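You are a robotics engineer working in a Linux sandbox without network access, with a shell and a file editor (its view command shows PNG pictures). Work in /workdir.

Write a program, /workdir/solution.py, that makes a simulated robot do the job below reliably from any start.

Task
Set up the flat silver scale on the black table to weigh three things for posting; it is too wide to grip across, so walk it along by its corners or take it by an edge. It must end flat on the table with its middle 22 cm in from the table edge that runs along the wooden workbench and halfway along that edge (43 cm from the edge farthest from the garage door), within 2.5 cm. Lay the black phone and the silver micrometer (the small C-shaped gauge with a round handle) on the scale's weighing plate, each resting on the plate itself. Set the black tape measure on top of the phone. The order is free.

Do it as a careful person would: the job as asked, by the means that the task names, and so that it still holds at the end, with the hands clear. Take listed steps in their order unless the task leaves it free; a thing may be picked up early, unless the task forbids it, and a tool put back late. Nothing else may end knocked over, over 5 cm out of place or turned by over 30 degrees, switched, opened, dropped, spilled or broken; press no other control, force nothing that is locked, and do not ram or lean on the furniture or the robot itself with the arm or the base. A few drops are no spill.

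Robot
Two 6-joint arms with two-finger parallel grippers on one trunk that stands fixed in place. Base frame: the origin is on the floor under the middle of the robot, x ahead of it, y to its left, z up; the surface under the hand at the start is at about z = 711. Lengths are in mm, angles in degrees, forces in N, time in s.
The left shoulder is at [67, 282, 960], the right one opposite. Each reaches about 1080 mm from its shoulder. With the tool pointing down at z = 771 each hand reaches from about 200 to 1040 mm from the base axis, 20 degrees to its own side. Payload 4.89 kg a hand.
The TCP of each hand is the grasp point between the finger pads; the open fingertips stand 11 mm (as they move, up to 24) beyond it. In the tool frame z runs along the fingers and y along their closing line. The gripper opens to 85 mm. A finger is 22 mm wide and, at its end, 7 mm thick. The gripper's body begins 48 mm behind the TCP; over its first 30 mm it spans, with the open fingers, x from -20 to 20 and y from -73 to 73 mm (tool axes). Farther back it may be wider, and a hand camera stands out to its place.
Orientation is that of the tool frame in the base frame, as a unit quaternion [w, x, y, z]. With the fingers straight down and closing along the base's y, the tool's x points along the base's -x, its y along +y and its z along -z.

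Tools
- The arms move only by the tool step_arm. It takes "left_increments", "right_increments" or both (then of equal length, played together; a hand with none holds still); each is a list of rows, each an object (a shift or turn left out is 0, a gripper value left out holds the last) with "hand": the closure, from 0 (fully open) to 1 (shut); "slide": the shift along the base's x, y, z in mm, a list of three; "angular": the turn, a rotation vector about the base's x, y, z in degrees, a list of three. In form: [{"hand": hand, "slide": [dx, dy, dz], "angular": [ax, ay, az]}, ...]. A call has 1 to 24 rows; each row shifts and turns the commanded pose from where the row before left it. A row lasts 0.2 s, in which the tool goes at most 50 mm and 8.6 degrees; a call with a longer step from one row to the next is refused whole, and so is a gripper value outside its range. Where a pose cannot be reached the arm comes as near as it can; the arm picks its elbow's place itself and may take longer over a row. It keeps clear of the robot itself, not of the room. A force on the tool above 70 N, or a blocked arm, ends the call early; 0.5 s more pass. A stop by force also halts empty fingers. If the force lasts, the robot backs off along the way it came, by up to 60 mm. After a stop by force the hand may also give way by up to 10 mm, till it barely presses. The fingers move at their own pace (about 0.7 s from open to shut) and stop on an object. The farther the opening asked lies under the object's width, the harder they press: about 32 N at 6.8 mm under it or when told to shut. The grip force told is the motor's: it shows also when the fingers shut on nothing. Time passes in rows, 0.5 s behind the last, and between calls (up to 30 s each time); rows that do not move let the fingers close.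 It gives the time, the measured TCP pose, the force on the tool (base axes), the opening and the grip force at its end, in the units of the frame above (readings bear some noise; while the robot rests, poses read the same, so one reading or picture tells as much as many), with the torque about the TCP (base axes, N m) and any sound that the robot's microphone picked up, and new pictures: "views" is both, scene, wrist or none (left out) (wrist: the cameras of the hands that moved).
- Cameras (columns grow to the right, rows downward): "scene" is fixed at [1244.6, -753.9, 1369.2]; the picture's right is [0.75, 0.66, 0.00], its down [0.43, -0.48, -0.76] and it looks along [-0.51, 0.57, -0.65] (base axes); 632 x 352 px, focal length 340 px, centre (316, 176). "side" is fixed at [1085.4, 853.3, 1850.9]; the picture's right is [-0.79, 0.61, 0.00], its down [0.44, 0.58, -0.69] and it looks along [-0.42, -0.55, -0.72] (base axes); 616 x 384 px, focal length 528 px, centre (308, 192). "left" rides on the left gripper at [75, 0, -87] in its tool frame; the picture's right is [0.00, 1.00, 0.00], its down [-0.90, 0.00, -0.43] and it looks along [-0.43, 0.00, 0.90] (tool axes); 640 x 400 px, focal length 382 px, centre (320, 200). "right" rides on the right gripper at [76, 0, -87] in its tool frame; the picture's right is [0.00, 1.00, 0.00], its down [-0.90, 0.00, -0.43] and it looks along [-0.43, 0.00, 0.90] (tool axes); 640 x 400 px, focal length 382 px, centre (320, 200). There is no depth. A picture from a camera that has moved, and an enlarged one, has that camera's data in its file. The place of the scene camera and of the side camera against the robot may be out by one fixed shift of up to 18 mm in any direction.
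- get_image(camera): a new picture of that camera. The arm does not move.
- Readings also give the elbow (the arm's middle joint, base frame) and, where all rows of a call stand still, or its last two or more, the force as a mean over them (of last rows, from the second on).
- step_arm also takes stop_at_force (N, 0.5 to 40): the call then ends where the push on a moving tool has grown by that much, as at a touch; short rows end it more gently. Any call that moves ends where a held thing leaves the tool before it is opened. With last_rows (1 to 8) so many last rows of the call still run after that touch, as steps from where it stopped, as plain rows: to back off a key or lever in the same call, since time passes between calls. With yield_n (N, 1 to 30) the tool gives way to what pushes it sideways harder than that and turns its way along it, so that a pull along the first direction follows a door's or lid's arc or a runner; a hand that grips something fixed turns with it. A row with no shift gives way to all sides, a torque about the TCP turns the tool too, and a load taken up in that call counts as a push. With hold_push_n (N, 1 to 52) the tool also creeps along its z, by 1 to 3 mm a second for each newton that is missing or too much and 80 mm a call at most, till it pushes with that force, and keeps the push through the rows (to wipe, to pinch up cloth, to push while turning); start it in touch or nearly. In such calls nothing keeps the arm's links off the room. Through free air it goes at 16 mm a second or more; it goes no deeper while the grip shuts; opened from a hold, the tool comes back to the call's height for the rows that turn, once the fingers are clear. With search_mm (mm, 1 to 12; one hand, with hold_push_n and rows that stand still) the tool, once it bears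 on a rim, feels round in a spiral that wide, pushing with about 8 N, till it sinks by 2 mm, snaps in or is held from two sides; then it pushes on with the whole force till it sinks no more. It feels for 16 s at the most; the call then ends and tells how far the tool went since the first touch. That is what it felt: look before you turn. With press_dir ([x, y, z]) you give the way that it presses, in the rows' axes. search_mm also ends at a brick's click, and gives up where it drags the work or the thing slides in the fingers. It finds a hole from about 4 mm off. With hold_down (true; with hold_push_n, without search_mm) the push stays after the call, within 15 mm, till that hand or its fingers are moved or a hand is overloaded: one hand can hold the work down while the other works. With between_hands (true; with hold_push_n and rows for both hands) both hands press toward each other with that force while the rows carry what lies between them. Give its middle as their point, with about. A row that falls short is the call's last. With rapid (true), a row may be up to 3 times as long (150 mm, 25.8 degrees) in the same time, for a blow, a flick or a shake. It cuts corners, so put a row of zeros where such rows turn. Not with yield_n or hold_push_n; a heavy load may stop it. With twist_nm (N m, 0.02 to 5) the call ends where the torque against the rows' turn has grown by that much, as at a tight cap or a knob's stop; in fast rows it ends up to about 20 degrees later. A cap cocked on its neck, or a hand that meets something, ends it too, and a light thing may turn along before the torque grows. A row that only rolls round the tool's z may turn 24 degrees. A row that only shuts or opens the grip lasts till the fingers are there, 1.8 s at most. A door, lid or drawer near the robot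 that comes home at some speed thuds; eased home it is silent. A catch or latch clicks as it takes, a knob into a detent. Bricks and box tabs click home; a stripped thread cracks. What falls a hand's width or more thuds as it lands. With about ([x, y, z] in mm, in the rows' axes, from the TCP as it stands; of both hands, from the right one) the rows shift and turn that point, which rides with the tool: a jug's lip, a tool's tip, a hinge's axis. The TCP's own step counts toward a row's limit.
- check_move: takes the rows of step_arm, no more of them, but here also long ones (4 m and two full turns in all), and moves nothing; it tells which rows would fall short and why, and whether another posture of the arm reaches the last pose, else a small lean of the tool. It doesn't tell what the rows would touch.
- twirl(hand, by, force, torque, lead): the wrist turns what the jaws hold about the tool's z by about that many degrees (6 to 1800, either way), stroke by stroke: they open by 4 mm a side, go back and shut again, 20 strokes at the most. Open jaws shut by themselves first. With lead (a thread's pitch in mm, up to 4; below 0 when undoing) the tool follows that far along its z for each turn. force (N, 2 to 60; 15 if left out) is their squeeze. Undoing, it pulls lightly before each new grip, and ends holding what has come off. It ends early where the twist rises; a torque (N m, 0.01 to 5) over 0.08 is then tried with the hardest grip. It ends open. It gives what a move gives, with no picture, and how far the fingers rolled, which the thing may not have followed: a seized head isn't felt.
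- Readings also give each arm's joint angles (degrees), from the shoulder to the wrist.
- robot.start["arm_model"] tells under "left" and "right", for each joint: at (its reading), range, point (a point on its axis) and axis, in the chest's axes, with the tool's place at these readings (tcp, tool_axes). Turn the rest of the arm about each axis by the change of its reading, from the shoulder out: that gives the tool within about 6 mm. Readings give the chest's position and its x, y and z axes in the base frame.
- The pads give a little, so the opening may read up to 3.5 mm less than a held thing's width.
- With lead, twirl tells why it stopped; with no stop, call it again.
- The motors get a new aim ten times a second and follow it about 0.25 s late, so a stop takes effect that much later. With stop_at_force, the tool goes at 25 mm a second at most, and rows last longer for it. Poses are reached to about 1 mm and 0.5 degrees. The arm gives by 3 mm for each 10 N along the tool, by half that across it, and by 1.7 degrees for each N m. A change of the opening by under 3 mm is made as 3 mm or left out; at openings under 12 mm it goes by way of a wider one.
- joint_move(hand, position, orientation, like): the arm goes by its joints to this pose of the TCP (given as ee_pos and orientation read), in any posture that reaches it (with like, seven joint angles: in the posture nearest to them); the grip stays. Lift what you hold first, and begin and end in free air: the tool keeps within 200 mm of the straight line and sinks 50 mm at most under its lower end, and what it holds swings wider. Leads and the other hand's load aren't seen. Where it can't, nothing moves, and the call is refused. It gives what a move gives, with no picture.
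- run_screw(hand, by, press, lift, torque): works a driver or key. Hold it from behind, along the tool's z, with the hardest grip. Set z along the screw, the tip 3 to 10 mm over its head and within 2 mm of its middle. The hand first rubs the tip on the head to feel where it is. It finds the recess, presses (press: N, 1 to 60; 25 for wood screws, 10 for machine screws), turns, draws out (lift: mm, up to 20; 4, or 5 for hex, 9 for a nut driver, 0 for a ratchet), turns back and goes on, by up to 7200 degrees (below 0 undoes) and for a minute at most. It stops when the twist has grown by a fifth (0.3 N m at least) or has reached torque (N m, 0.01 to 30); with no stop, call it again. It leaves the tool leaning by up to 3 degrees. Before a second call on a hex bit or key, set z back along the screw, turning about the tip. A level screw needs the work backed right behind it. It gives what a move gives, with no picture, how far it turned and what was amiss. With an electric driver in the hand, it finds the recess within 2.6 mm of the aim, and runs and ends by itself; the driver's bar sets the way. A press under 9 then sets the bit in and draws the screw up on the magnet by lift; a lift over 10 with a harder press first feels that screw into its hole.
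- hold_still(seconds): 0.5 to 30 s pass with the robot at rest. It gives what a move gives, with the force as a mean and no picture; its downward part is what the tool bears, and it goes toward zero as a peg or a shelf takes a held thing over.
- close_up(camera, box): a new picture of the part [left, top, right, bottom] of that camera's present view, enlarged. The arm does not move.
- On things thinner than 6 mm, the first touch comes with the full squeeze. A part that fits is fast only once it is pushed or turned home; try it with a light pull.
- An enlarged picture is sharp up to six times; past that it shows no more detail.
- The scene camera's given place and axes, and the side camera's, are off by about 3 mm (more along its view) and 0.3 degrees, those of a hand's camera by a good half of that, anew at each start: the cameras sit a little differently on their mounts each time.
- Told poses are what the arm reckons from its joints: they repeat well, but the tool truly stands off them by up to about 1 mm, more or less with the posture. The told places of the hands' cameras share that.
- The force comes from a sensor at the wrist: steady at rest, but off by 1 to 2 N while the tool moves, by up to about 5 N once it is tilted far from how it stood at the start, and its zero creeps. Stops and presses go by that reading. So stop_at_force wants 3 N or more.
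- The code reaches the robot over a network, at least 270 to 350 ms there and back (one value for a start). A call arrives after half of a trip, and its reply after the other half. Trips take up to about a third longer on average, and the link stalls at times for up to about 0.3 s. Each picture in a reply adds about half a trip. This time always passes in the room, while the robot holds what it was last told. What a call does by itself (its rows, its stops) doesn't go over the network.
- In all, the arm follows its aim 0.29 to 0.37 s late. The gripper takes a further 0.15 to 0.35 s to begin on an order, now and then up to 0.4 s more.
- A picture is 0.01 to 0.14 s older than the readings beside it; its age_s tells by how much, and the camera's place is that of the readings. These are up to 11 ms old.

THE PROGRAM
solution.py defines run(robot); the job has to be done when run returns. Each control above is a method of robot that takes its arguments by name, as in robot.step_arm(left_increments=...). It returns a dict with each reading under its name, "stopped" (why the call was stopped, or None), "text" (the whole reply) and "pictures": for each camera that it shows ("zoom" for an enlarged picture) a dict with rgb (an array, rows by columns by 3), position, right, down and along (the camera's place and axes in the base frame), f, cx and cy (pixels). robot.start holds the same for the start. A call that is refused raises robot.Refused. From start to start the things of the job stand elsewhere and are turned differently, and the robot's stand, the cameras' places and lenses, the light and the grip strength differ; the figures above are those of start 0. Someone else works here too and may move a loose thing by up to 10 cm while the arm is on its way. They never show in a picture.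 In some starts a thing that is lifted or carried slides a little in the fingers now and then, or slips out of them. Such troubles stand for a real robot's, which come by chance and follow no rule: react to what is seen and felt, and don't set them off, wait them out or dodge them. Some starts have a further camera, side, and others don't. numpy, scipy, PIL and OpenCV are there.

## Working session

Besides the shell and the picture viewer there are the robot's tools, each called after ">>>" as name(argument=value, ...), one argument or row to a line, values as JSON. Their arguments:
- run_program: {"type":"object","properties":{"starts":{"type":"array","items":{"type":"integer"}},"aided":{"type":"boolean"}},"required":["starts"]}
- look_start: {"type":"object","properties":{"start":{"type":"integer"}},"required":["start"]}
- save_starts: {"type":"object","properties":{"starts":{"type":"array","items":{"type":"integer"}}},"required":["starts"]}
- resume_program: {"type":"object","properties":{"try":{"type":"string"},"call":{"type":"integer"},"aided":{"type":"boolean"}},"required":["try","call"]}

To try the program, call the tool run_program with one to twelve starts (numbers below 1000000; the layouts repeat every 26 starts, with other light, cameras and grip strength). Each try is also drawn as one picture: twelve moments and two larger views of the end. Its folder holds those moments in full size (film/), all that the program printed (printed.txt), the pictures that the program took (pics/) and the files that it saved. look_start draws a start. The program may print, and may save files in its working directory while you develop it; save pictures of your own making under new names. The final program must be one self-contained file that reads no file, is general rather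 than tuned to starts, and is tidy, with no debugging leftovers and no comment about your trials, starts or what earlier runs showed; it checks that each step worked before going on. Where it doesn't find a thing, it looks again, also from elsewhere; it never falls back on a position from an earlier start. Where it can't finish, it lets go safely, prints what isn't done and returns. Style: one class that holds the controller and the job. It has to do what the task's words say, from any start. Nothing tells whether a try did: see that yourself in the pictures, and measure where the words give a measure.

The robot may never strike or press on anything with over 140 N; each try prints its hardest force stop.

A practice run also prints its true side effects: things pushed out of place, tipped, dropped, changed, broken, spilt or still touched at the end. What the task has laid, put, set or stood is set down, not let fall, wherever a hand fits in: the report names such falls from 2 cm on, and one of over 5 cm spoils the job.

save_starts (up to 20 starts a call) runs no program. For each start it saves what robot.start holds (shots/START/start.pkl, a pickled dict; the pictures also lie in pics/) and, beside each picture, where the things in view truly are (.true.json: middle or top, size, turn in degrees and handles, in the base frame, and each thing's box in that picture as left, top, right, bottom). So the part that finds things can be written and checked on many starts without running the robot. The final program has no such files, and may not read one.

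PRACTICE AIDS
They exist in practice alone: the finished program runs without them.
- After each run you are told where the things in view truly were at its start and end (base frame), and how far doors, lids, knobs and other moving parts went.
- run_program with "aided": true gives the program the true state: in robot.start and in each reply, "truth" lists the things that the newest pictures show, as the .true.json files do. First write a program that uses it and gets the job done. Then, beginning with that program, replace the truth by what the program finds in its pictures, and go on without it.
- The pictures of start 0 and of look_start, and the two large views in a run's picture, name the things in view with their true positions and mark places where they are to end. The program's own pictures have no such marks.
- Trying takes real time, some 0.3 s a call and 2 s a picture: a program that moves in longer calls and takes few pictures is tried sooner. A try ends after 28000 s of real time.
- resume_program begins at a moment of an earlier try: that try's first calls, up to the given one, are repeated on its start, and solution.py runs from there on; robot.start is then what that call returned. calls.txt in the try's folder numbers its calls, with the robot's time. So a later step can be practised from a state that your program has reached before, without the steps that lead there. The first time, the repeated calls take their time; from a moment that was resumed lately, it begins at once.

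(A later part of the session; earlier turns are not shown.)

View /workdir/runs/035_start209/film.png

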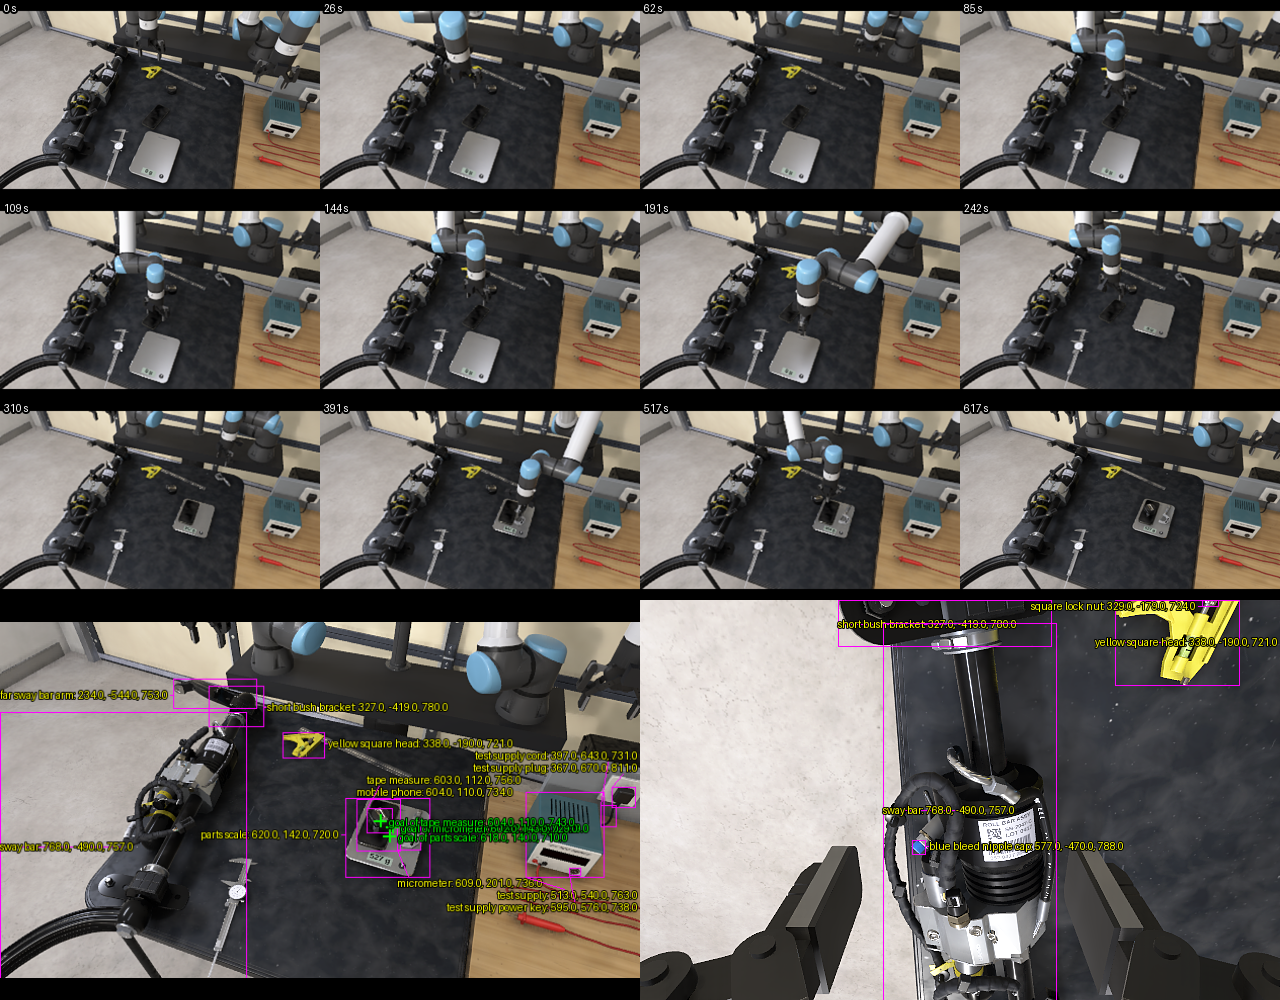

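>>> run_program(
  starts=[220,221,222,223,224,225,226,227,228,229,230,231],
)

```text
start 220: the program ran to its end; ended at 397 s after 216 calls; force stops 0; side effects: none; picture: runs/036_start220/film.png
truly, at the start (base frame, mm): parts scale middle [901.0, 343.0, 720.0], turned 90.0 degrees; black card table top [666.0, -16.0, 711.0], turned 90.0 degrees; mobile phone middle [788.0, 11.0, 716.0], turned 178.0 degrees; parts scale pan top [883.0, 343.0, 729.0], turned 90.0 degrees; micrometer middle [351.0, 314.0, 718.0], turned 159.0 degrees; tape measure middle [652.0, -70.0, 728.0], turned -90.0 degrees; tape hook middle [628.0, -85.0, 725.0], slid to -0.0 (shut 0.0, open 210.0); tape lock slide middle [624.0, -67.0, 725.0], slid to 0.0 (shut 0.0, open 6.0); test supply middle [563.0, 590.0, 763.0], turned 90.0 degrees; yellow square head middle [388.0, -140.0, 721.0], slid to -0.0 (shut -20.0, open 301.0); micrometer thimble middle [399.0, 314.0, 720.0], turned to 1441.2 degrees (shut 0.0, open 18000.0); combination square middle [381.0, 10.0, 717.0], turned 76.0 degrees; test supply power key middle [645.0, 626.0, 738.0], slid to -0.0 (shut 0.0, open 2.0); short bush bracket middle [377.0, -369.0, 780.0], turned to 0.0 degrees (shut 0.0, open 45.0); test supply plug middle [417.0, 720.0, 811.0], turned 90.0 degrees; sway bar middle [818.0, -440.0, 757.0], turned 99.0 degrees
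truly, at the end (base frame, mm): parts scale middle [666.0, 201.0, 720.0], turned 92.0 degrees; black card table top [666.0, -16.0, 711.0], turned 90.0 degrees; mobile phone middle [651.0, 167.0, 734.0], turned -178.0 degrees; parts scale pan top [648.0, 200.0, 729.0], turned 92.0 degrees; micrometer middle [662.0, 244.0, 736.0], turned 2.0 degrees; tape measure middle [651.0, 168.0, 756.0], turned -90.0 degrees; short bush bracket middle [377.0, -369.0, 780.0], turned to 0.0 degrees (shut 0.0, open 45.0); test supply plug middle [417.0, 720.0, 811.0], turned 90.0 degrees; test supply middle [563.0, 590.0, 763.0], turned 90.0 degrees; blue bleed nipple cap middle [627.0, -420.0, 788.0], turned 99.0 degrees; far sway bar arm middle [284.0, -494.0, 753.0], turned to -0.1 degrees (shut 0.0, open 25.0); test supply cord middle [447.0, 693.0, 731.0]; test supply power key middle [645.0, 626.0, 738.0], slid to -0.0 (shut 0.0, open 2.0); yellow square head middle [388.0, -140.0, 721.0], slid to -0.0 (shut -20.0, open 301.0); square lock nut middle [379.0, -129.0, 724.0], turned to 180.0 degrees (shut 0.0, open 180.0)
truly, parts that move: tape hook slides from 0 (shut) to 210 (open) mm: -0 at the start, -0 to -0 on the way, -0 at the end; tape lock slide slides from 0 (shut) to 6 (open) mm: 0 at the start, 0 to 0 on the way, 0 at the end; yellow square head slides from -20 (shut) to 301 (open) mm: -0 at the start, -0 to -0 on the way, -0 at the end; micrometer thimble turns from 0 (shut) to 18000 (open) degrees: 1441.2 at the start, 1441.2 to 1441.3 on the way, 1441.3 at the end; test supply power key slides from 0 (shut) to 2 (open) mm: -0 at the start, -0 to -0 on the way, -0 at the end; short bush bracket turns from 0 (shut) to 45 (open) degrees: 0 at the start, 0 to 0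 on the way, 0 at the end; far sway bar arm turns from 0 (shut) to 25 (open) degrees: -0.1 at the start, -0.1 to -0.1 on the way, -0.1 at the end; micrometer ratchet turns from 0 (shut) to 360 (open) degrees: 0 at the start, 0 to 0 on the way, 0 at the end
Done.

start 221: the program ran to its end; ended at 437 s after 223 calls; force stops 0; side effects: none; picture: runs/036_start221/film.png
truly, at the start (base frame, mm): parts scale middle [714.0, 283.0, 720.0], turned 90.0 degrees; black card table top [616.0, -66.0, 711.0], turned 90.0 degrees; mobile phone middle [525.0, -50.0, 716.0], turned -22.0 degrees; parts scale pan top [696.0, 283.0, 729.0], turned 90.0 degrees; micrometer middle [417.0, 230.0, 718.0], turned 172.0 degrees; tape measure middle [485.0, -199.0, 728.0], turned 42.0 degrees; parts scale tare button middle [800.0, 338.0, 730.0], slid to -0.0 (shut 0.0, open 2.0); red test probe middle [750.0, 497.0, 722.0], turned -90.0 degrees; test supply middle [513.0, 540.0, 763.0], turned 90.0 degrees; test supply power key middle [595.0, 576.0, 738.0], slid to -0.0 (shut 0.0, open 2.0); loom connector middle [828.0, -320.0, 802.0], turned to -1.1 degrees (shut -15.0, open 60.0); micrometer thimble middle [464.0, 241.0, 720.0], turned to 1441.2 degrees (shut 0.0, open 18000.0); two-core probe lead middle [682.0, 657.0, 714.0]; caliper slider middle [903.0, -147.0, 719.0], slid to 55.0 (shut 0.0, open 150.0); sway bar middle [768.0, -490.0, 757.0], turned 99.0 degrees; dial caliper middle [921.0, -155.0, 714.0], turned 10.0 degrees
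truly, at the end (base frame, mm): parts scale middle [616.0, 151.0, 720.0], turned 95.0 degrees; black card table top [616.0, -66.0, 711.0], turned 90.0 degrees; mobile phone middle [601.0, 117.0, 734.0], turned 5.0 degrees; parts scale pan top [598.0, 150.0, 729.0], turned 95.0 degrees; micrometer middle [607.0, 194.0, 736.0], turned 7.0 degrees; tape measure middle [599.0, 120.0, 756.0], turned 43.0 degrees; test supply plug middle [367.0, 670.0, 811.0], turned 90.0 degrees; short bush bracket middle [327.0, -419.0, 780.0], turned to 0.0 degrees (shut 0.0, open 45.0); test supply middle [513.0, 540.0, 763.0], turned 90.0 degrees; blue bleed nipple cap middle [577.0, -470.0, 788.0], turned 99.0 degrees; test supply cord middle [397.0, 643.0, 731.0]; test supply power key middle [595.0, 576.0, 738.0], slid to -0.0 (shut 0.0, open 2.0); far sway bar arm middle [234.0, -544.0, 753.0], turned to -0.1 degrees (shut 0.0, open 25.0); yellow square head middle [338.0, -190.0, 721.0], slid to -0.0 (shut -20.0, open 301.0); sway bar middle [768.0, -490.0, 757.0], turned 99.0 degrees; square lock nut middle [329.0, -179.0, 724.0], turned to 180.0 degrees (shut 0.0, open 180.0)
truly, parts that move: parts scale tare button slides from 0 (shut) to 2 (open) mm: -0 at the start, -0 to -0 on the way, -0 at the end; test supply power key slides from 0 (shut) to 2 (open) mm: -0 at the start, -0 to -0 on the way, -0 at the end; loom connector turns from -15 (shut) to 60 (open) degrees: -1.1 at the start, -1.1 to -1.1 on the way, -1.1 at the end; micrometer thimble turns from 0 (shut) to 18000 (open) degrees: 1441.2 at the start, 1441 to 1441.2 on the way, 1441.1 at the end; caliper slider slides from 0 (shut) to 150 (open) mm: 55 at the start, 55 to 55 on the way, 55 at the end; short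 bush bracket turns from 0 (shut) to 45 (open) degrees: 0 at the start, 0 to 0 on the way, 0 at the end; far sway bar arm turns from 0 (shut) to 25 (open) degrees: -0.1 at the start, -0.1 to -0.1 on the way, -0.1 at the end; yellow square head slides from -20 (shut) to 301 (open) mm: -0 at the start, -0 to -0 on the way, -0 at the end
Setback: something lies where the finger has to go
Done.

start 222: the program ran to its end; ended at 335 s after 169 calls; force stops 0; side effects: none; picture: runs/036_start222/film.png
truly, at the start (base frame, mm): parts scale middle [927.0, 205.0, 720.0], turned 90.0 degrees; black card table top [716.0, -66.0, 711.0], turned 90.0 degrees; mobile phone middle [628.0, -41.0, 716.0], turned -15.0 degrees; parts scale pan top [909.0, 205.0, 729.0], turned 90.0 degrees; micrometer middle [445.0, 313.0, 718.0], turned 50.0 degrees; tape measure middle [562.0, -149.0, 728.0], turned -165.0 degrees; tape hook middle [542.0, -130.0, 725.0], slid to -0.0 (shut 0.0, open 210.0); tape lock slide middle [558.0, -121.0, 725.0], slid to 0.0 (shut 0.0, open 6.0); yellow square head middle [438.0, -190.0, 721.0], slid to -0.0 (shut -20.0, open 301.0); phone volume key middle [591.0, -71.0, 717.0], slid to -0.0 (shut 0.0, open 1.0); phone power key middle [639.0, -85.0, 717.0], slid to -0.0 (shut 0.0, open 1.0); micrometer spindle middle [460.0, 304.0, 718.0], slid to 2.0 (shut 0.0, open 25.0); test supply middle [613.0, 540.0, 763.0], turned 90.0 degrees; combination square middle [431.0, -40.0, 717.0], turned 76.0 degrees; micrometer thimble middle [429.0, 267.0, 720.0], turned to 1441.2 degrees (shut 0.0, open 18000.0); short bush bracket middle [427.0, -419.0, 780.0], turned to 0.0 degrees (shut 0.0, open 45.0)
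truly, at the end (base frame, mm): parts scale middle [717.0, 144.0, 720.0], turned 91.0 degrees; black card table top [716.0, -66.0, 711.0], turned 90.0 degrees; mobile phone middle [699.0, 110.0, 734.0], turned 1.0 degrees; parts scale pan top [699.0, 144.0, 729.0], turned 91.0 degrees; micrometer middle [711.0, 188.0, 736.0], turned 0.0 degrees; tape measure middle [699.0, 105.0, 756.0], turned -166.0 degrees; short bush bracket middle [427.0, -419.0, 780.0], turned to 0.0 degrees (shut 0.0, open 45.0); test supply plug middle [467.0, 670.0, 811.0], turned 90.0 degrees; far sway bar arm middle [334.0, -544.0, 753.0], turned to -0.1 degrees (shut 0.0, open 25.0); test supply middle [613.0, 540.0, 763.0], turned 90.0 degrees; test supply cord middle [497.0, 643.0, 731.0]; blue bleed nipple cap middle [677.0, -470.0, 788.0], turned 99.0 degrees; yellow square head middle [438.0, -190.0, 721.0], slid to -0.0 (shut -20.0, open 301.0); square lock nut middle [429.0, -179.0, 724.0], turned to 180.0 degrees (shut 0.0, open 180.0)
truly, parts that move: tape hook slides from 0 (shut) to 210 (open) mm: -0 at the start, -0 to -0 on the way, -0 at the end; tape lock slide slides from 0 (shut) to 6 (open) mm: 0 at the start, 0 to 0 on the way, 0 at the end; yellow square head slides from -20 (shut) to 301 (open) mm: -0 at the start, -0 to -0 on the way, -0 at the end; phone volume key slides from 0 (shut) to 1 (open) mm: -0 at the start, -0 to -0 on the way, -0 at the end; phone power key slides from 0 (shut) to 1 (open) mm: -0 at the start, -0 to -0 on the way, -0 at the end; micrometer spindle slides from 0 (shut) to 25 (open) mm: 2 at the start, 2 to 2 on the way, 2 at the end; micrometer thimble turns from 0 (shut) to 18000 (open) degrees: 1441.2 at the start, 1441.2 to 1441.3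 on the way, 1441.3 at the end; short bush bracket turns from 0 (shut) to 45 (open) degrees: 0 at the start, 0 to 0 on the way, 0 at the end
Done.

start 223: the program ran to its end; ended at 444 s after 246 calls; force stops 0; side effects: none; picture: runs/036_start223/film.png
truly, at the start (base frame, mm): parts scale middle [1067.0, 293.0, 720.0], turned 90.0 degrees; black card table top [716.0, -16.0, 711.0], turned 90.0 degrees; mobile phone middle [785.0, -19.0, 716.0], turned -155.0 degrees; parts scale pan top [1049.0, 293.0, 729.0], turned 90.0 degrees; micrometer middle [471.0, 297.0, 718.0], turned 170.0 degrees; tape measure middle [572.0, -8.0, 728.0], turned -39.0 degrees; tape hook middle [568.0, -36.0, 725.0], slid to -0.0 (shut 0.0, open 210.0); tape lock slide middle [552.0, -27.0, 725.0], slid to 0.0 (shut 0.0, open 6.0); test supply middle [613.0, 590.0, 763.0], turned 90.0 degrees; combination square middle [431.0, 10.0, 717.0], turned 76.0 degrees; yellow square head middle [438.0, -140.0, 721.0], slid to -0.0 (shut -20.0, open 301.0); test supply power key middle [695.0, 626.0, 738.0], slid to -0.0 (shut 0.0, open 2.0); phone power key middle [748.0, 7.0, 717.0], slid to -0.0 (shut 0.0, open 1.0); micrometer ratchet middle [546.0, 301.0, 721.0], turned to 0.0 degrees (shut 0.0, open 360.0); micrometer thimble middle [519.0, 306.0, 720.0], turned to 1441.2 degrees (shut 0.0, open 18000.0); test supply plug middle [467.0, 720.0, 811.0], turned 90.0 degrees
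truly, at the end (base frame, mm): parts scale middle [718.0, 200.0, 720.0], turned 92.0 degrees; black card table top [716.0, -16.0, 711.0], turned 90.0 degrees; mobile phone middle [703.0, 168.0, 734.0], turned -178.0 degrees; parts scale pan top [700.0, 199.0, 729.0], turned 92.0 degrees; micrometer middle [714.0, 248.0, 736.0], turned 1.0 degrees; tape measure middle [705.0, 172.0, 756.0], turned -37.0 degrees; short bush bracket middle [427.0, -369.0, 780.0], turned to 0.0 degrees (shut 0.0, open 45.0); test supply plug middle [467.0, 720.0, 811.0], turned 90.0 degrees; far sway bar arm middle [334.0, -494.0, 753.0], turned to -0.1 degrees (shut 0.0, open 25.0); test supply middle [613.0, 590.0, 763.0], turned 90.0 degrees; blue bleed nipple cap middle [677.0, -420.0, 788.0], turned 99.0 degrees; test supply cord middle [497.0, 693.0, 731.0]; test supply power key middle [695.0, 626.0, 738.0], slid to -0.0 (shut 0.0, open 2.0); yellow square head middle [438.0, -140.0, 721.0], slid to -0.0 (shut -20.0, open 301.0); square lock nut middle [429.0, -129.0, 724.0], turned to 180.0 degrees (shut 0.0, open 180.0)
truly, parts that move: tape hook slides from 0 (shut) to 210 (open) mm: -0 at the start, -0 to -0 on the way, -0 at the end; tape lock slide slides from 0 (shut) to 6 (open) mm: 0 at the start, 0 to 0 on the way, 0 at the end; yellow square head slides from -20 (shut) to 301 (open) mm: -0 at the start, -0 to -0 on the way, -0 at the end; test supply power key slides from 0 (shut) to 2 (open) mm: -0 at the start, -0 to -0 on the way, -0 at the end; phone power key slides from 0 (shut) to 1 (open) mm: -0 at the start, -0 to -0 on the way, -0 at the end; micrometer ratchet turns from 0 (shut) to 360 (open) degrees: 0 at the start, 0 to 0 on the way, -0 at the end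; micrometer thimble turns from 0 (shut) to 18000 (open) degrees: 1441.2 at the start, 1441.2 to 1454.3 on the way, 1453.9 at the end; short bush bracket turns from 0 (shut) to 45 (open) degrees: 0 at the start, 0 to 0 on the way, 0 at the end
Setback: stopped in row 16 (left hand): the held thing left the tool; the commanded pose is now the measured one
Done.

start 224: the program ran to its end; ended at 393 s after 218 calls; force stops 0; side effects: none; picture: runs/036_start224/film.png
truly, at the start (base frame, mm): parts scale middle [994.0, 179.0, 720.0], turned 90.0 degrees; black card table top [666.0, -16.0, 711.0], turned 90.0 degrees; mobile phone middle [637.0, -15.0, 716.0], turned 156.0 degrees; parts scale pan top [976.0, 179.0, 729.0], turned 90.0 degrees; micrometer middle [360.0, 343.0, 718.0], turned -44.0 degrees; tape measure middle [487.0, -108.0, 728.0], turned 175.0 degrees; tape lock slide middle [493.0, -81.0, 725.0], slid to 0.0 (shut 0.0, open 6.0); phone power key middle [633.0, 30.0, 717.0], slid to -0.0 (shut 0.0, open 1.0); phone volume key middle [679.0, 9.0, 717.0], slid to -0.0 (shut 0.0, open 1.0); yellow square head middle [388.0, -140.0, 721.0], slid to -0.0 (shut -20.0, open 301.0); combination square middle [381.0, 10.0, 717.0], turned 76.0 degrees; micrometer thimble middle [315.0, 362.0, 720.0], turned to 1441.2 degrees (shut 0.0, open 18000.0); test supply middle [563.0, 590.0, 763.0], turned 90.0 degrees; short bush bracket middle [377.0, -369.0, 780.0], turned to 0.0 degrees (shut 0.0, open 45.0); sway bar middle [818.0, -440.0, 757.0], turned 99.0 degrees; loom connector middle [878.0, -270.0, 802.0], turned to -1.1 degrees (shut -15.0, open 60.0)
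truly, at the end (base frame, mm): parts scale middle [671.0, 190.0, 720.0], turned 91.0 degrees; black card table top [666.0, -16.0, 711.0], turned 90.0 degrees; mobile phone middle [655.0, 158.0, 734.0], turned -178.0 degrees; parts scale pan top [653.0, 190.0, 729.0], turned 91.0 degrees; micrometer middle [667.0, 236.0, 736.0], turned 0.0 degrees; tape measure middle [654.0, 162.0, 756.0], turned 172.0 degrees; short bush bracket middle [377.0, -369.0, 780.0], turned to 0.0 degrees (shut 0.0, open 45.0); test supply plug middle [417.0, 720.0, 811.0], turned 90.0 degrees; test supply middle [563.0, 590.0, 763.0], turned 90.0 degrees; blue bleed nipple cap middle [627.0, -420.0, 788.0], turned 99.0 degrees; far sway bar arm middle [284.0, -494.0, 753.0], turned to -0.1 degrees (shut 0.0, open 25.0); test supply cord middle [447.0, 693.0, 731.0]; test supply power key middle [645.0, 626.0, 738.0], slid to -0.0 (shut 0.0, open 2.0); yellow square head middle [388.0, -140.0, 721.0], slid to -0.0 (shut -20.0, open 301.0); square lock nut middle [379.0, -129.0, 724.0], turned to 180.0 degrees (shut 0.0, open 180.0)
truly, parts that move: tape lock slide slides from 0 (shut) to 6 (open) mm: 0 at the start, 0 to 0 on the way, 0 at the end; phone power key slides from 0 (shut) to 1 (open) mm: -0 at the start, -0 to -0 on the way, -0 at the end; phone volume key slides from 0 (shut) to 1 (open) mm: -0 at the start, -0 to -0 on the way, -0 at the end; yellow square head slides from -20 (shut) to 301 (open) mm: -0 at the start, -0 to -0 on the way, -0 at the end; micrometer thimble turns from 0 (shut) to 18000 (open) degrees: 1441.2 at the start, 1435.8 to 1441.2 on the way, 1435.8 at the end; short bush bracket turns from 0 (shut) to 45 (open) degrees: 0 at the start, 0 to 0 on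 the way, 0 at the end; loom connector turns from -15 (shut) to 60 (open) degrees: -1.1 at the start, -1.1 to -1.1 on the way, -1.1 at the end; far sway bar arm turns from 0 (shut) to 25 (open) degrees: -0.1 at the start, -0.1 to -0.1 on the way, -0.1 at the end
Setback: something lies where the finger has to go
Setback: stopped in row 13 (right hand): the held thing left the tool; the commanded pose is now the measured one
Done.

start 225: the program ran to its end; ended at 405 s after 215 calls; force stops 0; side effects: none; picture: runs/036_start225/film.png
truly, at the start (base frame, mm): parts scale middle [921.0, 158.0, 720.0], turned 90.0 degrees; black card table top [666.0, -66.0, 711.0], turned 90.0 degrees; mobile phone middle [703.0, -108.0, 716.0], turned -58.0 degrees; parts scale pan top [903.0, 158.0, 729.0], turned 90.0 degrees; micrometer middle [659.0, 325.0, 718.0], turned 8.0 degrees; tape measure middle [532.0, -64.0, 728.0], turned -84.0 degrees; micrometer thimble middle [617.0, 301.0, 720.0], turned to 1441.2 degrees (shut 0.0, open 18000.0); micrometer spindle middle [664.0, 308.0, 718.0], slid to 2.0 (shut 0.0, open 25.0); micrometer ratchet middle [589.0, 297.0, 721.0], turned to 0.0 degrees (shut 0.0, open 360.0); test supply middle [563.0, 540.0, 763.0], turned 90.0 degrees; test supply power key middle [645.0, 576.0, 738.0], slid to -0.0 (shut 0.0, open 2.0); phone volume key middle [655.0, -105.0, 717.0], slid to -0.0 (shut 0.0, open 1.0); red test probe middle [800.0, 497.0, 722.0], turned -90.0 degrees; phone power key middle [681.0, -147.0, 717.0], slid to -0.0 (shut 0.0, open 1.0); loom connector middle [878.0, -320.0, 802.0], turned to -1.1 degrees (shut -15.0, open 60.0); two-core probe lead middle [732.0, 657.0, 714.0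]
truly, at the end (base frame, mm): parts scale middle [673.0, 146.0, 720.0], turned 90.0 degrees; black card table top [666.0, -66.0, 711.0], turned 90.0 degrees; mobile phone middle [655.0, 111.0, 734.0], turned 0.0 degrees; parts scale pan top [655.0, 146.0, 729.0], turned 90.0 degrees; micrometer middle [670.0, 190.0, 736.0], turned 0.0 degrees; tape measure middle [656.0, 110.0, 756.0], turned -85.0 degrees; short bush bracket middle [377.0, -419.0, 780.0], turned to 0.0 degrees (shut 0.0, open 45.0); test supply plug middle [417.0, 670.0, 811.0], turned 90.0 degrees; test supply middle [563.0, 540.0, 763.0], turned 90.0 degrees; blue bleed nipple cap middle [627.0, -470.0, 788.0], turned 99.0 degrees; test supply cord middle [447.0, 643.0, 731.0]; far sway bar arm middle [284.0, -544.0, 753.0], turned to -0.1 degrees (shut 0.0, open 25.0); test supply power key middle [645.0, 576.0, 738.0], slid to -0.0 (shut 0.0, open 2.0); yellow square head middle [388.0, -190.0, 721.0], slid to -0.0 (shut -20.0, open 301.0); square lock nut middle [379.0, -179.0, 724.0], turned to 180.0 degrees (shut 0.0, open 180.0)
truly, parts that move: micrometer thimble turns from 0 (shut) to 18000 (open) degrees: 1441.2 at the start, 1441.2 to 1441.2 on the way, 1441.2 at the end; micrometer spindle slides from 0 (shut) to 25 (open) mm: 2 at the start, 2 to 2 on the way, 2 at the end; micrometer ratchet turns from 0 (shut) to 360 (open) degrees: 0 at the start, 0 to 0 on the way, 0 at the end; test supply power key slides from 0 (shut) to 2 (open) mm: -0 at the start, -0 to -0 on the way, -0 at the end; phone volume key slides from 0 (shut) to 1 (open) mm: -0 at the start, -0 to -0 on the way, -0 at the end; phone power key slides from 0 (shut) to 1 (open) mm: -0 at the start, -0 to -0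 on the way, -0 at the end; loom connector turns from -15 (shut) to 60 (open) degrees: -1.1 at the start, -1.1 to -1.1 on the way, -1.1 at the end; short bush bracket turns from 0 (shut) to 45 (open) degrees: 0 at the start, 0 to 0 on the way, 0 at the end
Done.

start 226: the program ran to its end; ended at 448 s after 249 calls; force stops 0; side effects: none; picture: runs/036_start226/film.png
truly, at the start (base frame, mm): parts scale middle [862.0, 302.0, 720.0], turned 90.0 degrees; black card table top [666.0, -16.0, 711.0], turned 90.0 degrees; mobile phone middle [579.0, -11.0, 716.0], turned 147.0 degrees; parts scale pan top [844.0, 302.0, 729.0], turned 90.0 degrees; micrometer middle [430.0, 381.0, 718.0], turned 5.0 degrees; tape measure middle [535.0, -149.0, 728.0], turned 42.0 degrees; micrometer spindle middle [434.0, 365.0, 718.0], slid to 2.0 (shut 0.0, open 25.0); test supply middle [563.0, 590.0, 763.0], turned 90.0 degrees; micrometer thimble middle [386.0, 361.0, 720.0], turned to 1441.2 degrees (shut 0.0, open 18000.0); phone power key middle [582.0, 34.0, 717.0], slid to -0.0 (shut 0.0, open 1.0); phone volume key middle [624.0, 7.0, 717.0], slid to -0.0 (shut 0.0, open 1.0); tape hook middle [562.0, -157.0, 725.0], slid to -0.0 (shut 0.0, open 210.0); tape lock slide middle [551.0, -172.0, 725.0], slid to 0.0 (shut 0.0, open 6.0); test supply power key middle [645.0, 626.0, 738.0], slid to -0.0 (shut 0.0, open 2.0); test supply plug middle [417.0, 720.0, 811.0], turned 90.0 degrees; combination square middle [381.0, 10.0, 717.0], turned 76.0 degrees
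truly, at the end (base frame, mm): parts scale middle [668.0, 198.0, 720.0], turned 92.0 degrees; black card table top [666.0, -16.0, 711.0], turned 90.0 degrees; mobile phone middle [650.0, 165.0, 734.0], turned -178.0 degrees; parts scale pan top [650.0, 197.0, 729.0], turned 92.0 degrees; micrometer middle [662.0, 243.0, 736.0], turned 2.0 degrees; tape measure middle [650.0, 168.0, 756.0], turned 43.0 degrees; short bush bracket middle [377.0, -369.0, 780.0], turned to 0.0 degrees (shut 0.0, open 45.0); test supply plug middle [417.0, 720.0, 811.0], turned 90.0 degrees; test supply middle [563.0, 590.0, 763.0], turned 90.0 degrees; blue bleed nipple cap middle [627.0, -420.0, 788.0], turned 99.0 degrees; far sway bar arm middle [284.0, -494.0, 753.0], turned to -0.1 degrees (shut 0.0, open 25.0); test supply power key middle [645.0, 626.0, 738.0], slid to -0.0 (shut 0.0, open 2.0); yellow square head middle [388.0, -140.0, 721.0], slid to -0.0 (shut -20.0, open 301.0); square lock nut middle [379.0, -129.0, 724.0], turned to 180.0 degrees (shut 0.0, open 180.0)
truly, parts that move: micrometer spindle slides from 0 (shut) to 25 (open) mm: 2 at the start, 2 to 2 on the way, 2 at the end; micrometer thimble turns from 0 (shut) to 18000 (open) degrees: 1441.2 at the start, 1441.2 to 1441.3 on the way, 1441.3 at the end; phone power key slides from 0 (shut) to 1 (open) mm: -0 at the start, -0 to -0 on the way, -0 at the end; phone volume key slides from 0 (shut) to 1 (open) mm: -0 at the start, -0 to -0 on the way, -0 at the end; tape hook slides from 0 (shut) to 210 (open) mm: -0 at the start, -0 to -0 on the way, -0 at the end; tape lock slide slides from 0 (shut) to 6 (open) mm: 0 at the start, 0 to 0 on the way, 0 at the end; test supply power key slides from 0 (shut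) to 2 (open) mm: -0 at the start, -0 to -0 on the way, -0 at the end; short bush bracket turns from 0 (shut) to 45 (open) degrees: 0 at the start, 0 to 0 on the way, 0 at the end
Setback: the scale is not where it was
Done.

start 227: the program ran to its end; ended at 337 s after 171 calls; force stops 0; side effects: none; picture: runs/036_start227/film.png
truly, at the start (base frame, mm): parts scale middle [891.0, 42.0, 720.0], turned 90.0 degrees; black card table top [666.0, -66.0, 711.0], turned 90.0 degrees; mobile phone middle [590.0, -34.0, 716.0], turned -3.0 degrees; parts scale pan top [873.0, 42.0, 729.0], turned 90.0 degrees; micrometer middle [356.0, 274.0, 718.0], turned -32.0 degrees; tape measure middle [594.0, -149.0, 728.0], turned 127.0 degrees; tape lock slide middle [618.0, -135.0, 725.0], slid to 0.0 (shut 0.0, open 6.0); phone power key middle [610.0, -74.0, 717.0], slid to -0.0 (shut 0.0, open 1.0); test supply middle [563.0, 540.0, 763.0], turned 90.0 degrees; loom connector middle [878.0, -320.0, 802.0], turned to -1.1 degrees (shut -15.0, open 60.0); sway bar middle [819.0, -490.0, 757.0], turned 99.0 degrees; test supply power key middle [645.0, 576.0, 738.0], slid to -0.0 (shut 0.0, open 2.0); loom tail middle [923.0, -372.0, 800.0], turned to 0.0 degrees (shut -50.0, open 50.0); caliper slider middle [953.0, -146.0, 719.0], slid to 55.0 (shut 0.0, open 150.0); blue bleed nipple cap middle [627.0, -470.0, 788.0], turned 99.0 degrees; dial caliper middle [971.0, -154.0, 714.0], turned 10.0 degrees
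truly, at the end (base frame, mm): parts scale middle [668.0, 143.0, 720.0], turned 88.0 degrees; black card table top [666.0, -66.0, 711.0], turned 90.0 degrees; mobile phone middle [648.0, 111.0, 734.0], turned -2.0 degrees; parts scale pan top [650.0, 143.0, 729.0], turned 88.0 degrees; micrometer middle [665.0, 189.0, 736.0], turned -2.0 degrees; tape measure middle [646.0, 112.0, 756.0], turned 126.0 degrees; short bush bracket middle [377.0, -419.0, 780.0], turned to 0.0 degrees (shut 0.0, open 45.0); test supply plug middle [417.0, 670.0, 811.0], turned 90.0 degrees; test supply middle [563.0, 540.0, 763.0], turned 90.0 degrees; blue bleed nipple cap middle [627.0, -470.0, 788.0], turned 99.0 degrees; test supply cord middle [447.0, 643.0, 731.0]; far sway bar arm middle [284.0, -543.0, 753.0], turned to -0.1 degrees (shut 0.0, open 25.0); test supply power key middle [645.0, 576.0, 738.0], slid to -0.0 (shut 0.0, open 2.0); yellow square head middle [388.0, -190.0, 721.0], slid to -0.0 (shut -20.0, open 301.0); square lock nut middle [379.0, -178.0, 724.0], turned to 180.0 degrees (shut 0.0, open 180.0)
truly, parts that move: tape lock slide slides from 0 (shut) to 6 (open) mm: 0 at the start, 0 to 0 on the way, 0 at the end; phone power key slides from 0 (shut) to 1 (open) mm: -0 at the start, -0 to -0 on the way, -0 at the end; loom connector turns from -15 (shut) to 60 (open) degrees: -1.1 at the start, -1.1 to -1.1 on the way, -1.1 at the end; test supply power key slides from 0 (shut) to 2 (open) mm: -0 at the start, -0 to -0 on the way, -0 at the end; loom tail turns from -50 (shut) to 50 (open) degrees: 0 at the start, 0 to 0 on the way, 0 at the end; caliper slider slides from 0 (shut) to 150 (open) mm: 55 at the start, 55 to 55 on the way, 55 at the end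; short bush bracket turns from 0 (shut) to 45 (open) degrees: 0 at the start, 0 to 0 on the way, 0 at the end; far sway bar arm turns from 0 (shut) to 25 (open) degrees: -0.1 at the start, -0.1 to -0.1 on the way, -0.1 at the end
Done.

start 228: the program ran to its end; ended at 459 s after 244 calls; force stops 0; side effects: none; picture: runs/036_start228/film.png
truly, at the start (base frame, mm): parts scale middle [1016.0, 179.0, 720.0], turned 90.0 degrees; black card table top [666.0, -66.0, 711.0], turned 90.0 degrees; mobile phone middle [736.0, -138.0, 716.0], turned 180.0 degrees; parts scale pan top [998.0, 179.0, 729.0], turned 90.0 degrees; micrometer middle [387.0, 292.0, 718.0], turned -106.0 degrees; tape measure middle [536.0, -107.0, 728.0], turned -144.0 degrees; tape lock slide middle [522.0, -82.0, 725.0], slid to 0.0 (shut 0.0, open 6.0); phone power key middle [714.0, -98.0, 717.0], slid to -0.0 (shut 0.0, open 1.0); phone volume key middle [764.0, -99.0, 717.0], slid to -0.0 (shut 0.0, open 1.0); test supply middle [563.0, 540.0, 763.0], turned 90.0 degrees; yellow square head middle [388.0, -190.0, 721.0], slid to -0.0 (shut -20.0, open 301.0); micrometer thimble middle [383.0, 341.0, 720.0], turned to 1441.2 degrees (shut 0.0, open 18000.0); combination square middle [381.0, -40.0, 717.0], turned 76.0 degrees; sway bar middle [819.0, -490.0, 757.0], turned 99.0 degrees; loom connector middle [878.0, -320.0, 802.0], turned to -1.1 degrees (shut -15.0, open 60.0); test supply power key middle [645.0, 576.0, 738.0], slid to -0.0 (shut 0.0, open 2.0)
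truly, at the end (base frame, mm): parts scale middle [667.0, 143.0, 720.0], turned 90.0 degrees; black card table top [666.0, -66.0, 711.0], turned 90.0 degrees; mobile phone middle [648.0, 108.0, 734.0], turned 179.0 degrees; parts scale pan top [649.0, 143.0, 729.0], turned 90.0 degrees; micrometer middle [662.0, 184.0, 736.0], turned 2.0 degrees; tape measure middle [645.0, 106.0, 756.0], turned -144.0 degrees; short bush bracket middle [377.0, -419.0, 780.0], turned to 0.0 degrees (shut 0.0, open 45.0); test supply plug middle [417.0, 670.0, 811.0], turned 90.0 degrees; test supply middle [563.0, 540.0, 763.0], turned 90.0 degrees; blue bleed nipple cap middle [627.0, -470.0, 788.0], turned 99.0 degrees; test supply cord middle [447.0, 643.0, 731.0]; far sway bar arm middle [284.0, -543.0, 753.0], turned to -0.1 degrees (shut 0.0, open 25.0); test supply power key middle [645.0, 576.0, 738.0], slid to -0.0 (shut 0.0, open 2.0); yellow square head middle [388.0, -190.0, 721.0], slid to -0.0 (shut -20.0, open 301.0); square lock nut middle [379.0, -178.0, 724.0], turned to 180.0 degrees (shut 0.0, open 180.0)
truly, parts that move: tape lock slide slides from 0 (shut) to 6 (open) mm: 0 at the start, 0 to 0 on the way, 0 at the end; phone power key slides from 0 (shut) to 1 (open) mm: -0 at the start, -0 to -0 on the way, -0 at the end; phone volume key slides from 0 (shut) to 1 (open) mm: -0 at the start, -0 to -0 on the way, -0 at the end; yellow square head slides from -20 (shut) to 301 (open) mm: -0 at the start, -0 to -0 on the way, -0 at the end; micrometer thimble turns from 0 (shut) to 18000 (open) degrees: 1441.2 at the start, 1440.8 to 1441.4 on the way, 1441.1 at the end; loom connector turns from -15 (shut) to 60 (open) degrees: -1.1 at the start, -1.1 to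 -1.1 on the way, -1.1 at the end; test supply power key slides from 0 (shut) to 2 (open) mm: -0 at the start, -0 to -0 on the way, -0 at the end; short bush bracket turns from 0 (shut) to 45 (open) degrees: 0 at the start, 0 to 0 on the way, 0 at the end
Setback: stopped in row 4 (right hand): the held thing left the tool; the commanded pose is now the measured one
Done.

start 229: the program ran to its end; ended at 397 s after 211 calls; force stops 0; side effects: none; picture: runs/036_start229/film.png
truly, at the start (base frame, mm): parts scale middle [790.0, 266.0, 720.0], turned 90.0 degrees; black card table top [666.0, -66.0, 711.0], turned 90.0 degrees; mobile phone middle [742.0, -64.0, 716.0], turned -37.0 degrees; parts scale pan top [772.0, 266.0, 729.0], turned 90.0 degrees; micrometer middle [455.0, 251.0, 718.0], turned 40.0 degrees; tape measure middle [543.0, -56.0, 728.0], turned 76.0 degrees; test supply middle [563.0, 540.0, 763.0], turned 90.0 degrees; tape lock slide middle [569.0, -66.0, 725.0], slid to 0.0 (shut 0.0, open 6.0); tape hook middle [570.0, -48.0, 725.0], slid to -0.0 (shut 0.0, open 210.0); test supply power key middle [645.0, 576.0, 738.0], slid to -0.0 (shut 0.0, open 2.0); phone volume key middle [696.0, -78.0, 717.0], slid to -0.0 (shut 0.0, open 1.0); phone power key middle [736.0, -109.0, 717.0], slid to -0.0 (shut 0.0, open 1.0); red test probe middle [800.0, 497.0, 722.0], turned -90.0 degrees; parts scale tare button middle [876.0, 321.0, 730.0], slid to -0.0 (shut 0.0, open 2.0); yellow square head middle [388.0, -190.0, 721.0], slid to -0.0 (shut -20.0, open 301.0); two-core probe lead middle [732.0, 657.0, 714.0]
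truly, at the end (base frame, mm): parts scale middle [673.0, 145.0, 720.0], turned 86.0 degrees; black card table top [666.0, -66.0, 711.0], turned 90.0 degrees; mobile phone middle [654.0, 113.0, 734.0], turned -4.0 degrees; parts scale pan top [655.0, 146.0, 729.0], turned 86.0 degrees; micrometer middle [674.0, 190.0, 736.0], turned -4.0 degrees; tape measure middle [656.0, 116.0, 756.0], turned 78.0 degrees; short bush bracket middle [377.0, -419.0, 780.0], turned to 0.0 degrees (shut 0.0, open 45.0); test supply plug middle [417.0, 670.0, 811.0], turned 90.0 degrees; test supply middle [563.0, 540.0, 763.0], turned 90.0 degrees; blue bleed nipple cap middle [627.0, -470.0, 788.0], turned 99.0 degrees; test supply cord middle [447.0, 643.0, 731.0]; far sway bar arm middle [284.0, -544.0, 753.0], turned to -0.1 degrees (shut 0.0, open 25.0); test supply power key middle [645.0, 576.0, 738.0], slid to -0.0 (shut 0.0, open 2.0); yellow square head middle [388.0, -190.0, 721.0], slid to -0.0 (shut -20.0, open 301.0); square lock nut middle [379.0, -179.0, 724.0], turned to 180.0 degrees (shut 0.0, open 180.0)
truly, parts that move: tape lock slide slides from 0 (shut) to 6 (open) mm: 0 at the start, 0 to 0 on the way, 0 at the end; tape hook slides from 0 (shut) to 210 (open) mm: -0 at the start, -0 to -0 on the way, -0 at the end; test supply power key slides from 0 (shut) to 2 (open) mm: -0 at the start, -0 to -0 on the way, -0 at the end; phone volume key slides from 0 (shut) to 1 (open) mm: -0 at the start, -0 to -0 on the way, -0 at the end; phone power key slides from 0 (shut) to 1 (open) mm: -0 at the start, -0 to -0 on the way, -0 at the end; parts scale tare button slides from 0 (shut) to 2 (open) mm: -0 at the start, -0 to -0 on the way, -0 at the end; yellow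 square head slides from -20 (shut) to 301 (open) mm: -0 at the start, -0 to -0 on the way, -0 at the end; short bush bracket turns from 0 (shut) to 45 (open) degrees: 0 at the start, 0 to 0 on the way, 0 at the end
Setback: the phone is not where it was
Done.

start 230: the program ran to its end; ended at 334 s after 174 calls; force stops 0; side effects: none; picture: runs/036_start230/film.png
truly, at the start (base frame, mm): parts scale middle [887.0, 208.0, 720.0], turned 90.0 degrees; black card table top [716.0, -66.0, 711.0], turned 90.0 degrees; mobile phone middle [837.0, -87.0, 716.0], turned -94.0 degrees; parts scale pan top [869.0, 208.0, 729.0], turned 90.0 degrees; micrometer middle [510.0, 221.0, 718.0], turned -130.0 degrees; tape measure middle [571.0, -124.0, 728.0], turned 15.0 degrees; tape hook middle [591.0, -143.0, 725.0], slid to -0.0 (shut 0.0, open 210.0); test supply middle [613.0, 540.0, 763.0], turned 90.0 degrees; micrometer thimble middle [526.0, 267.0, 720.0], turned to 1441.2 degrees (shut 0.0, open 18000.0); phone power key middle [796.0, -106.0, 717.0], slid to -0.0 (shut 0.0, open 1.0); phone volume key middle [800.0, -56.0, 717.0], slid to -0.0 (shut 0.0, open 1.0); test supply power key middle [695.0, 576.0, 738.0], slid to -0.0 (shut 0.0, open 2.0); sway bar middle [868.0, -490.0, 757.0], turned 99.0 degrees; loom connector middle [928.0, -320.0, 802.0], turned to -1.1 degrees (shut -15.0, open 60.0); red test probe middle [850.0, 497.0, 722.0], turned -90.0 degrees; yellow square head middle [438.0, -190.0, 721.0], slid to -0.0 (shut -20.0, open 301.0)
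truly, at the end (base frame, mm): parts scale middle [719.0, 146.0, 720.0], turned 91.0 degrees; black card table top [716.0, -66.0, 711.0], turned 90.0 degrees; mobile phone middle [702.0, 112.0, 734.0], turned 1.0 degrees; parts scale pan top [701.0, 146.0, 729.0], turned 91.0 degrees; micrometer middle [717.0, 190.0, 736.0], turned 1.0 degrees; tape measure middle [705.0, 111.0, 756.0], turned 15.0 degrees; short bush bracket middle [427.0, -419.0, 780.0], turned to 0.0 degrees (shut 0.0, open 45.0); test supply plug middle [467.0, 670.0, 811.0], turned 90.0 degrees; far sway bar arm middle [334.0, -544.0, 753.0], turned to -0.1 degrees (shut 0.0, open 25.0); test supply middle [613.0, 540.0, 763.0], turned 90.0 degrees; test supply cord middle [497.0, 643.0, 731.0]; blue bleed nipple cap middle [677.0, -470.0, 788.0], turned 99.0 degrees; yellow square head middle [438.0, -190.0, 721.0], slid to -0.0 (shut -20.0, open 301.0); square lock nut middle [429.0, -179.0, 724.0], turned to 180.0 degrees (shut 0.0, open 180.0); test supply power key middle [695.0, 576.0, 738.0], slid to -0.0 (shut 0.0, open 2.0)
truly, parts that move: tape hook slides from 0 (shut) to 210 (open) mm: -0 at the start, -0 to -0 on the way, -0 at the end; micrometer thimble turns from 0 (shut) to 18000 (open) degrees: 1441.2 at the start, 1441.2 to 1441.4 on the way, 1441.4 at the end; phone power key slides from 0 (shut) to 1 (open) mm: -0 at the start, -0 to -0 on the way, -0 at the end; phone volume key slides from 0 (shut) to 1 (open) mm: -0 at the start, -0 to -0 on the way, -0 at the end; test supply power key slides from 0 (shut) to 2 (open) mm: -0 at the start, -0 to -0 on the way, -0 at the end; loom connector turns from -15 (shut) to 60 (open) degrees: -1.1 at the start, -1.1 to -1.1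 on the way, -1.1 at the end; yellow square head slides from -20 (shut) to 301 (open) mm: -0 at the start, -0 to -0 on the way, -0 at the end; short bush bracket turns from 0 (shut) to 45 (open) degrees: 0 at the start, 0 to 0 on the way, 0 at the end
Done.

start 231: the program ran to its end; ended at 327 s after 174 calls; force stops 0; side effects: none; picture: runs/036_start231/film.png
truly, at the start (base frame, mm): parts scale middle [920.0, 155.0, 720.0], turned 90.0 degrees; black card table top [716.0, -66.0, 711.0], turned 90.0 degrees; mobile phone middle [713.0, -103.0, 716.0], turned -134.0 degrees; parts scale pan top [902.0, 155.0, 729.0], turned 90.0 degrees; micrometer middle [563.0, 79.0, 718.0], turned 82.0 degrees; tape measure middle [579.0, -115.0, 728.0], turned -164.0 degrees; tape hook middle [558.0, -96.0, 725.0], slid to -0.0 (shut 0.0, open 210.0); tape lock slide middle [575.0, -87.0, 725.0], slid to 0.0 (shut 0.0, open 6.0); yellow square head middle [438.0, -190.0, 721.0], slid to -0.0 (shut -20.0, open 301.0); phone power key middle [669.0, -92.0, 717.0], slid to -0.0 (shut 0.0, open 1.0); micrometer ratchet middle [570.0, 4.0, 721.0], turned to 0.0 degrees (shut 0.0, open 360.0); combination square middle [431.0, -40.0, 717.0], turned 76.0 degrees; micrometer thimble middle [574.0, 32.0, 720.0], turned to 1441.2 degrees (shut 0.0, open 18000.0); phone volume key middle [704.0, -56.0, 717.0], slid to -0.0 (shut 0.0, open 1.0); test supply middle [613.0, 540.0, 763.0], turned 90.0 degrees; micrometer spindle middle [581.0, 79.0, 718.0], slid to 2.0 (shut 0.0, open 25.0)
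truly, at the end (base frame, mm): parts scale middle [717.0, 142.0, 720.0], turned 90.0 degrees; black card table top [716.0, -66.0, 711.0], turned 90.0 degrees; mobile phone middle [698.0, 108.0, 734.0], turned 0.0 degrees; parts scale pan top [699.0, 143.0, 729.0], turned 90.0 degrees; micrometer middle [685.0, 185.0, 736.0], turned -180.0 degrees; tape measure middle [701.0, 106.0, 756.0], turned -163.0 degrees; short bush bracket middle [427.0, -419.0, 780.0], turned to 0.0 degrees (shut 0.0, open 45.0); test supply plug middle [467.0, 670.0, 811.0], turned 90.0 degrees; far sway bar arm middle [334.0, -544.0, 753.0], turned to -0.1 degrees (shut 0.0, open 25.0); test supply middle [613.0, 540.0, 763.0], turned 90.0 degrees; blue bleed nipple cap middle [677.0, -470.0, 788.0], turned 99.0 degrees; yellow square head middle [438.0, -190.0, 721.0], slid to -0.0 (shut -20.0, open 301.0); square lock nut middle [429.0, -179.0, 724.0], turned to 180.0 degrees (shut 0.0, open 180.0)
truly, parts that move: tape hook slides from 0 (shut) to 210 (open) mm: -0 at the start, -0 to -0 on the way, -0 at the end; tape lock slide slides from 0 (shut) to 6 (open) mm: 0 at the start, 0 to 0 on the way, 0 at the end; yellow square head slides from -20 (shut) to 301 (open) mm: -0 at the start, -0 to -0 on the way, -0 at the end; phone power key slides from 0 (shut) to 1 (open) mm: -0 at the start, -0 to -0 on the way, -0 at the end; micrometer ratchet turns from 0 (shut) to 360 (open) degrees: 0 at the start, 0 to 0 on the way, 0 at the end; micrometer thimble turns from 0 (shut) to 18000 (open) degrees: 1441.2 at the start, 1441.2 to 1441.7 on the way, 1441.7 at the end; phone volume key slides from 0 (shut) to 1 (open) mm: -0 at the start, -0 to -0 on the way, -0 at the end; micrometer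 spindle slides from 0 (shut) to 25 (open) mm: 2 at the start, 2 to 2 on the way, 2 at the end
Done.
```

```bash
cd /workdir && cmp solution.py old/final_b.py && echo same && wc -l solution.py && python3 -m py_compile solution.py && grep -nE "truth|open\(|pickle|imwrite|\.save\(" solution.py; grep -nE "^class |^def " solution.py; cat ev.sh
```

```text
same
929 solution.py
21:def heading(angle):
25:def bearing(vector):
29:def wrap(angle, middle=0.0):
33:def turned(points, angle):
38:def to_base(place, points):
42:def arc(x, y, radius, first, last):
47:def oblong(half_x, half_y, radius=0.0, x=0.0, y=0.0):
55:def hull(points):
59:def swept(polygon, way):
63:def widened(polygon, margin):
67:def depth_in(polygon, point):
72:def gap(one, other):
77:def parting(one, other):
84:def tool_axes(pose):
90:def shifted(pose, way=(0, 0), up=0.0, turn=0.0):
94:def at_height(pose, height):
98:def fingertip(opening):
105:def edge(points, height, side, spacing, weight=1.0):
120:def table_edges():
127:def scale_edges(on_plate):
134:def phone_edges(on_plate):
141:def micrometer_edges(on_plate):
155:def tape_edges(on_plate):
190:def footprint(name, place):
194:def outline_points(name):
199:def top(name, place):
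203:def wide_opening(name):
207:def finger_room(name, place, height):
214:def grip_pose(name, place, yaw):
223:def project(picture, points):
231:def sample(image, pixels):
235:def clear_pixels(picture, tcp, axes, opening):
248:def brightness(picture, blur):
252:def slopes(image, clear, faint):
258:def guesses(pictures, edges, middle, span, rests, yaws, cell, count):
293:def agreement(pictures, edges, places, blur):
313:def fit(pictures, edges, place):
333:def by_keys(picture, place):
345:def open_space(pictures, table, known):
387:class Weighing:
928:def run(robot):
#!/bin/bash
# digest of the logs of a batch
for d in /workdir/runs/$1_*; do echo "== $(basename $d)"; python3 - $d/log.txt <<'PY'
import sys,re
for l in open(sys.argv[1]):
    l=l.rstrip()
    if 'MOVED' in l:
        m=re.search(r'MOVED (\w+) .* hand (\d+)',l)
        if m.group(1)=='scale' and "'drag'" not in l: print(l[:130])
        continue
    if re.search(r' ok ',l) and 'BAD' not in l: continue
    if l.startswith('   plan') or l.startswith('   aimed') or l.startswith('   fingers') or l.endswith('survey') and l.startswith('[0]'): continue
    if re.match(r'\[\d+\] transfer',l): print(l.split()[2][:5]+(' aside' if l.endswith(' 0)') else ''),end='; '); continue
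    if 'STOP' in l and 'left the tool' in l: continue
    l=re.sub(r'Setback: stopped in (row \d+).*left the tool.*',r'SLIP \1',l)
    print(l[:130])
PY
done
```

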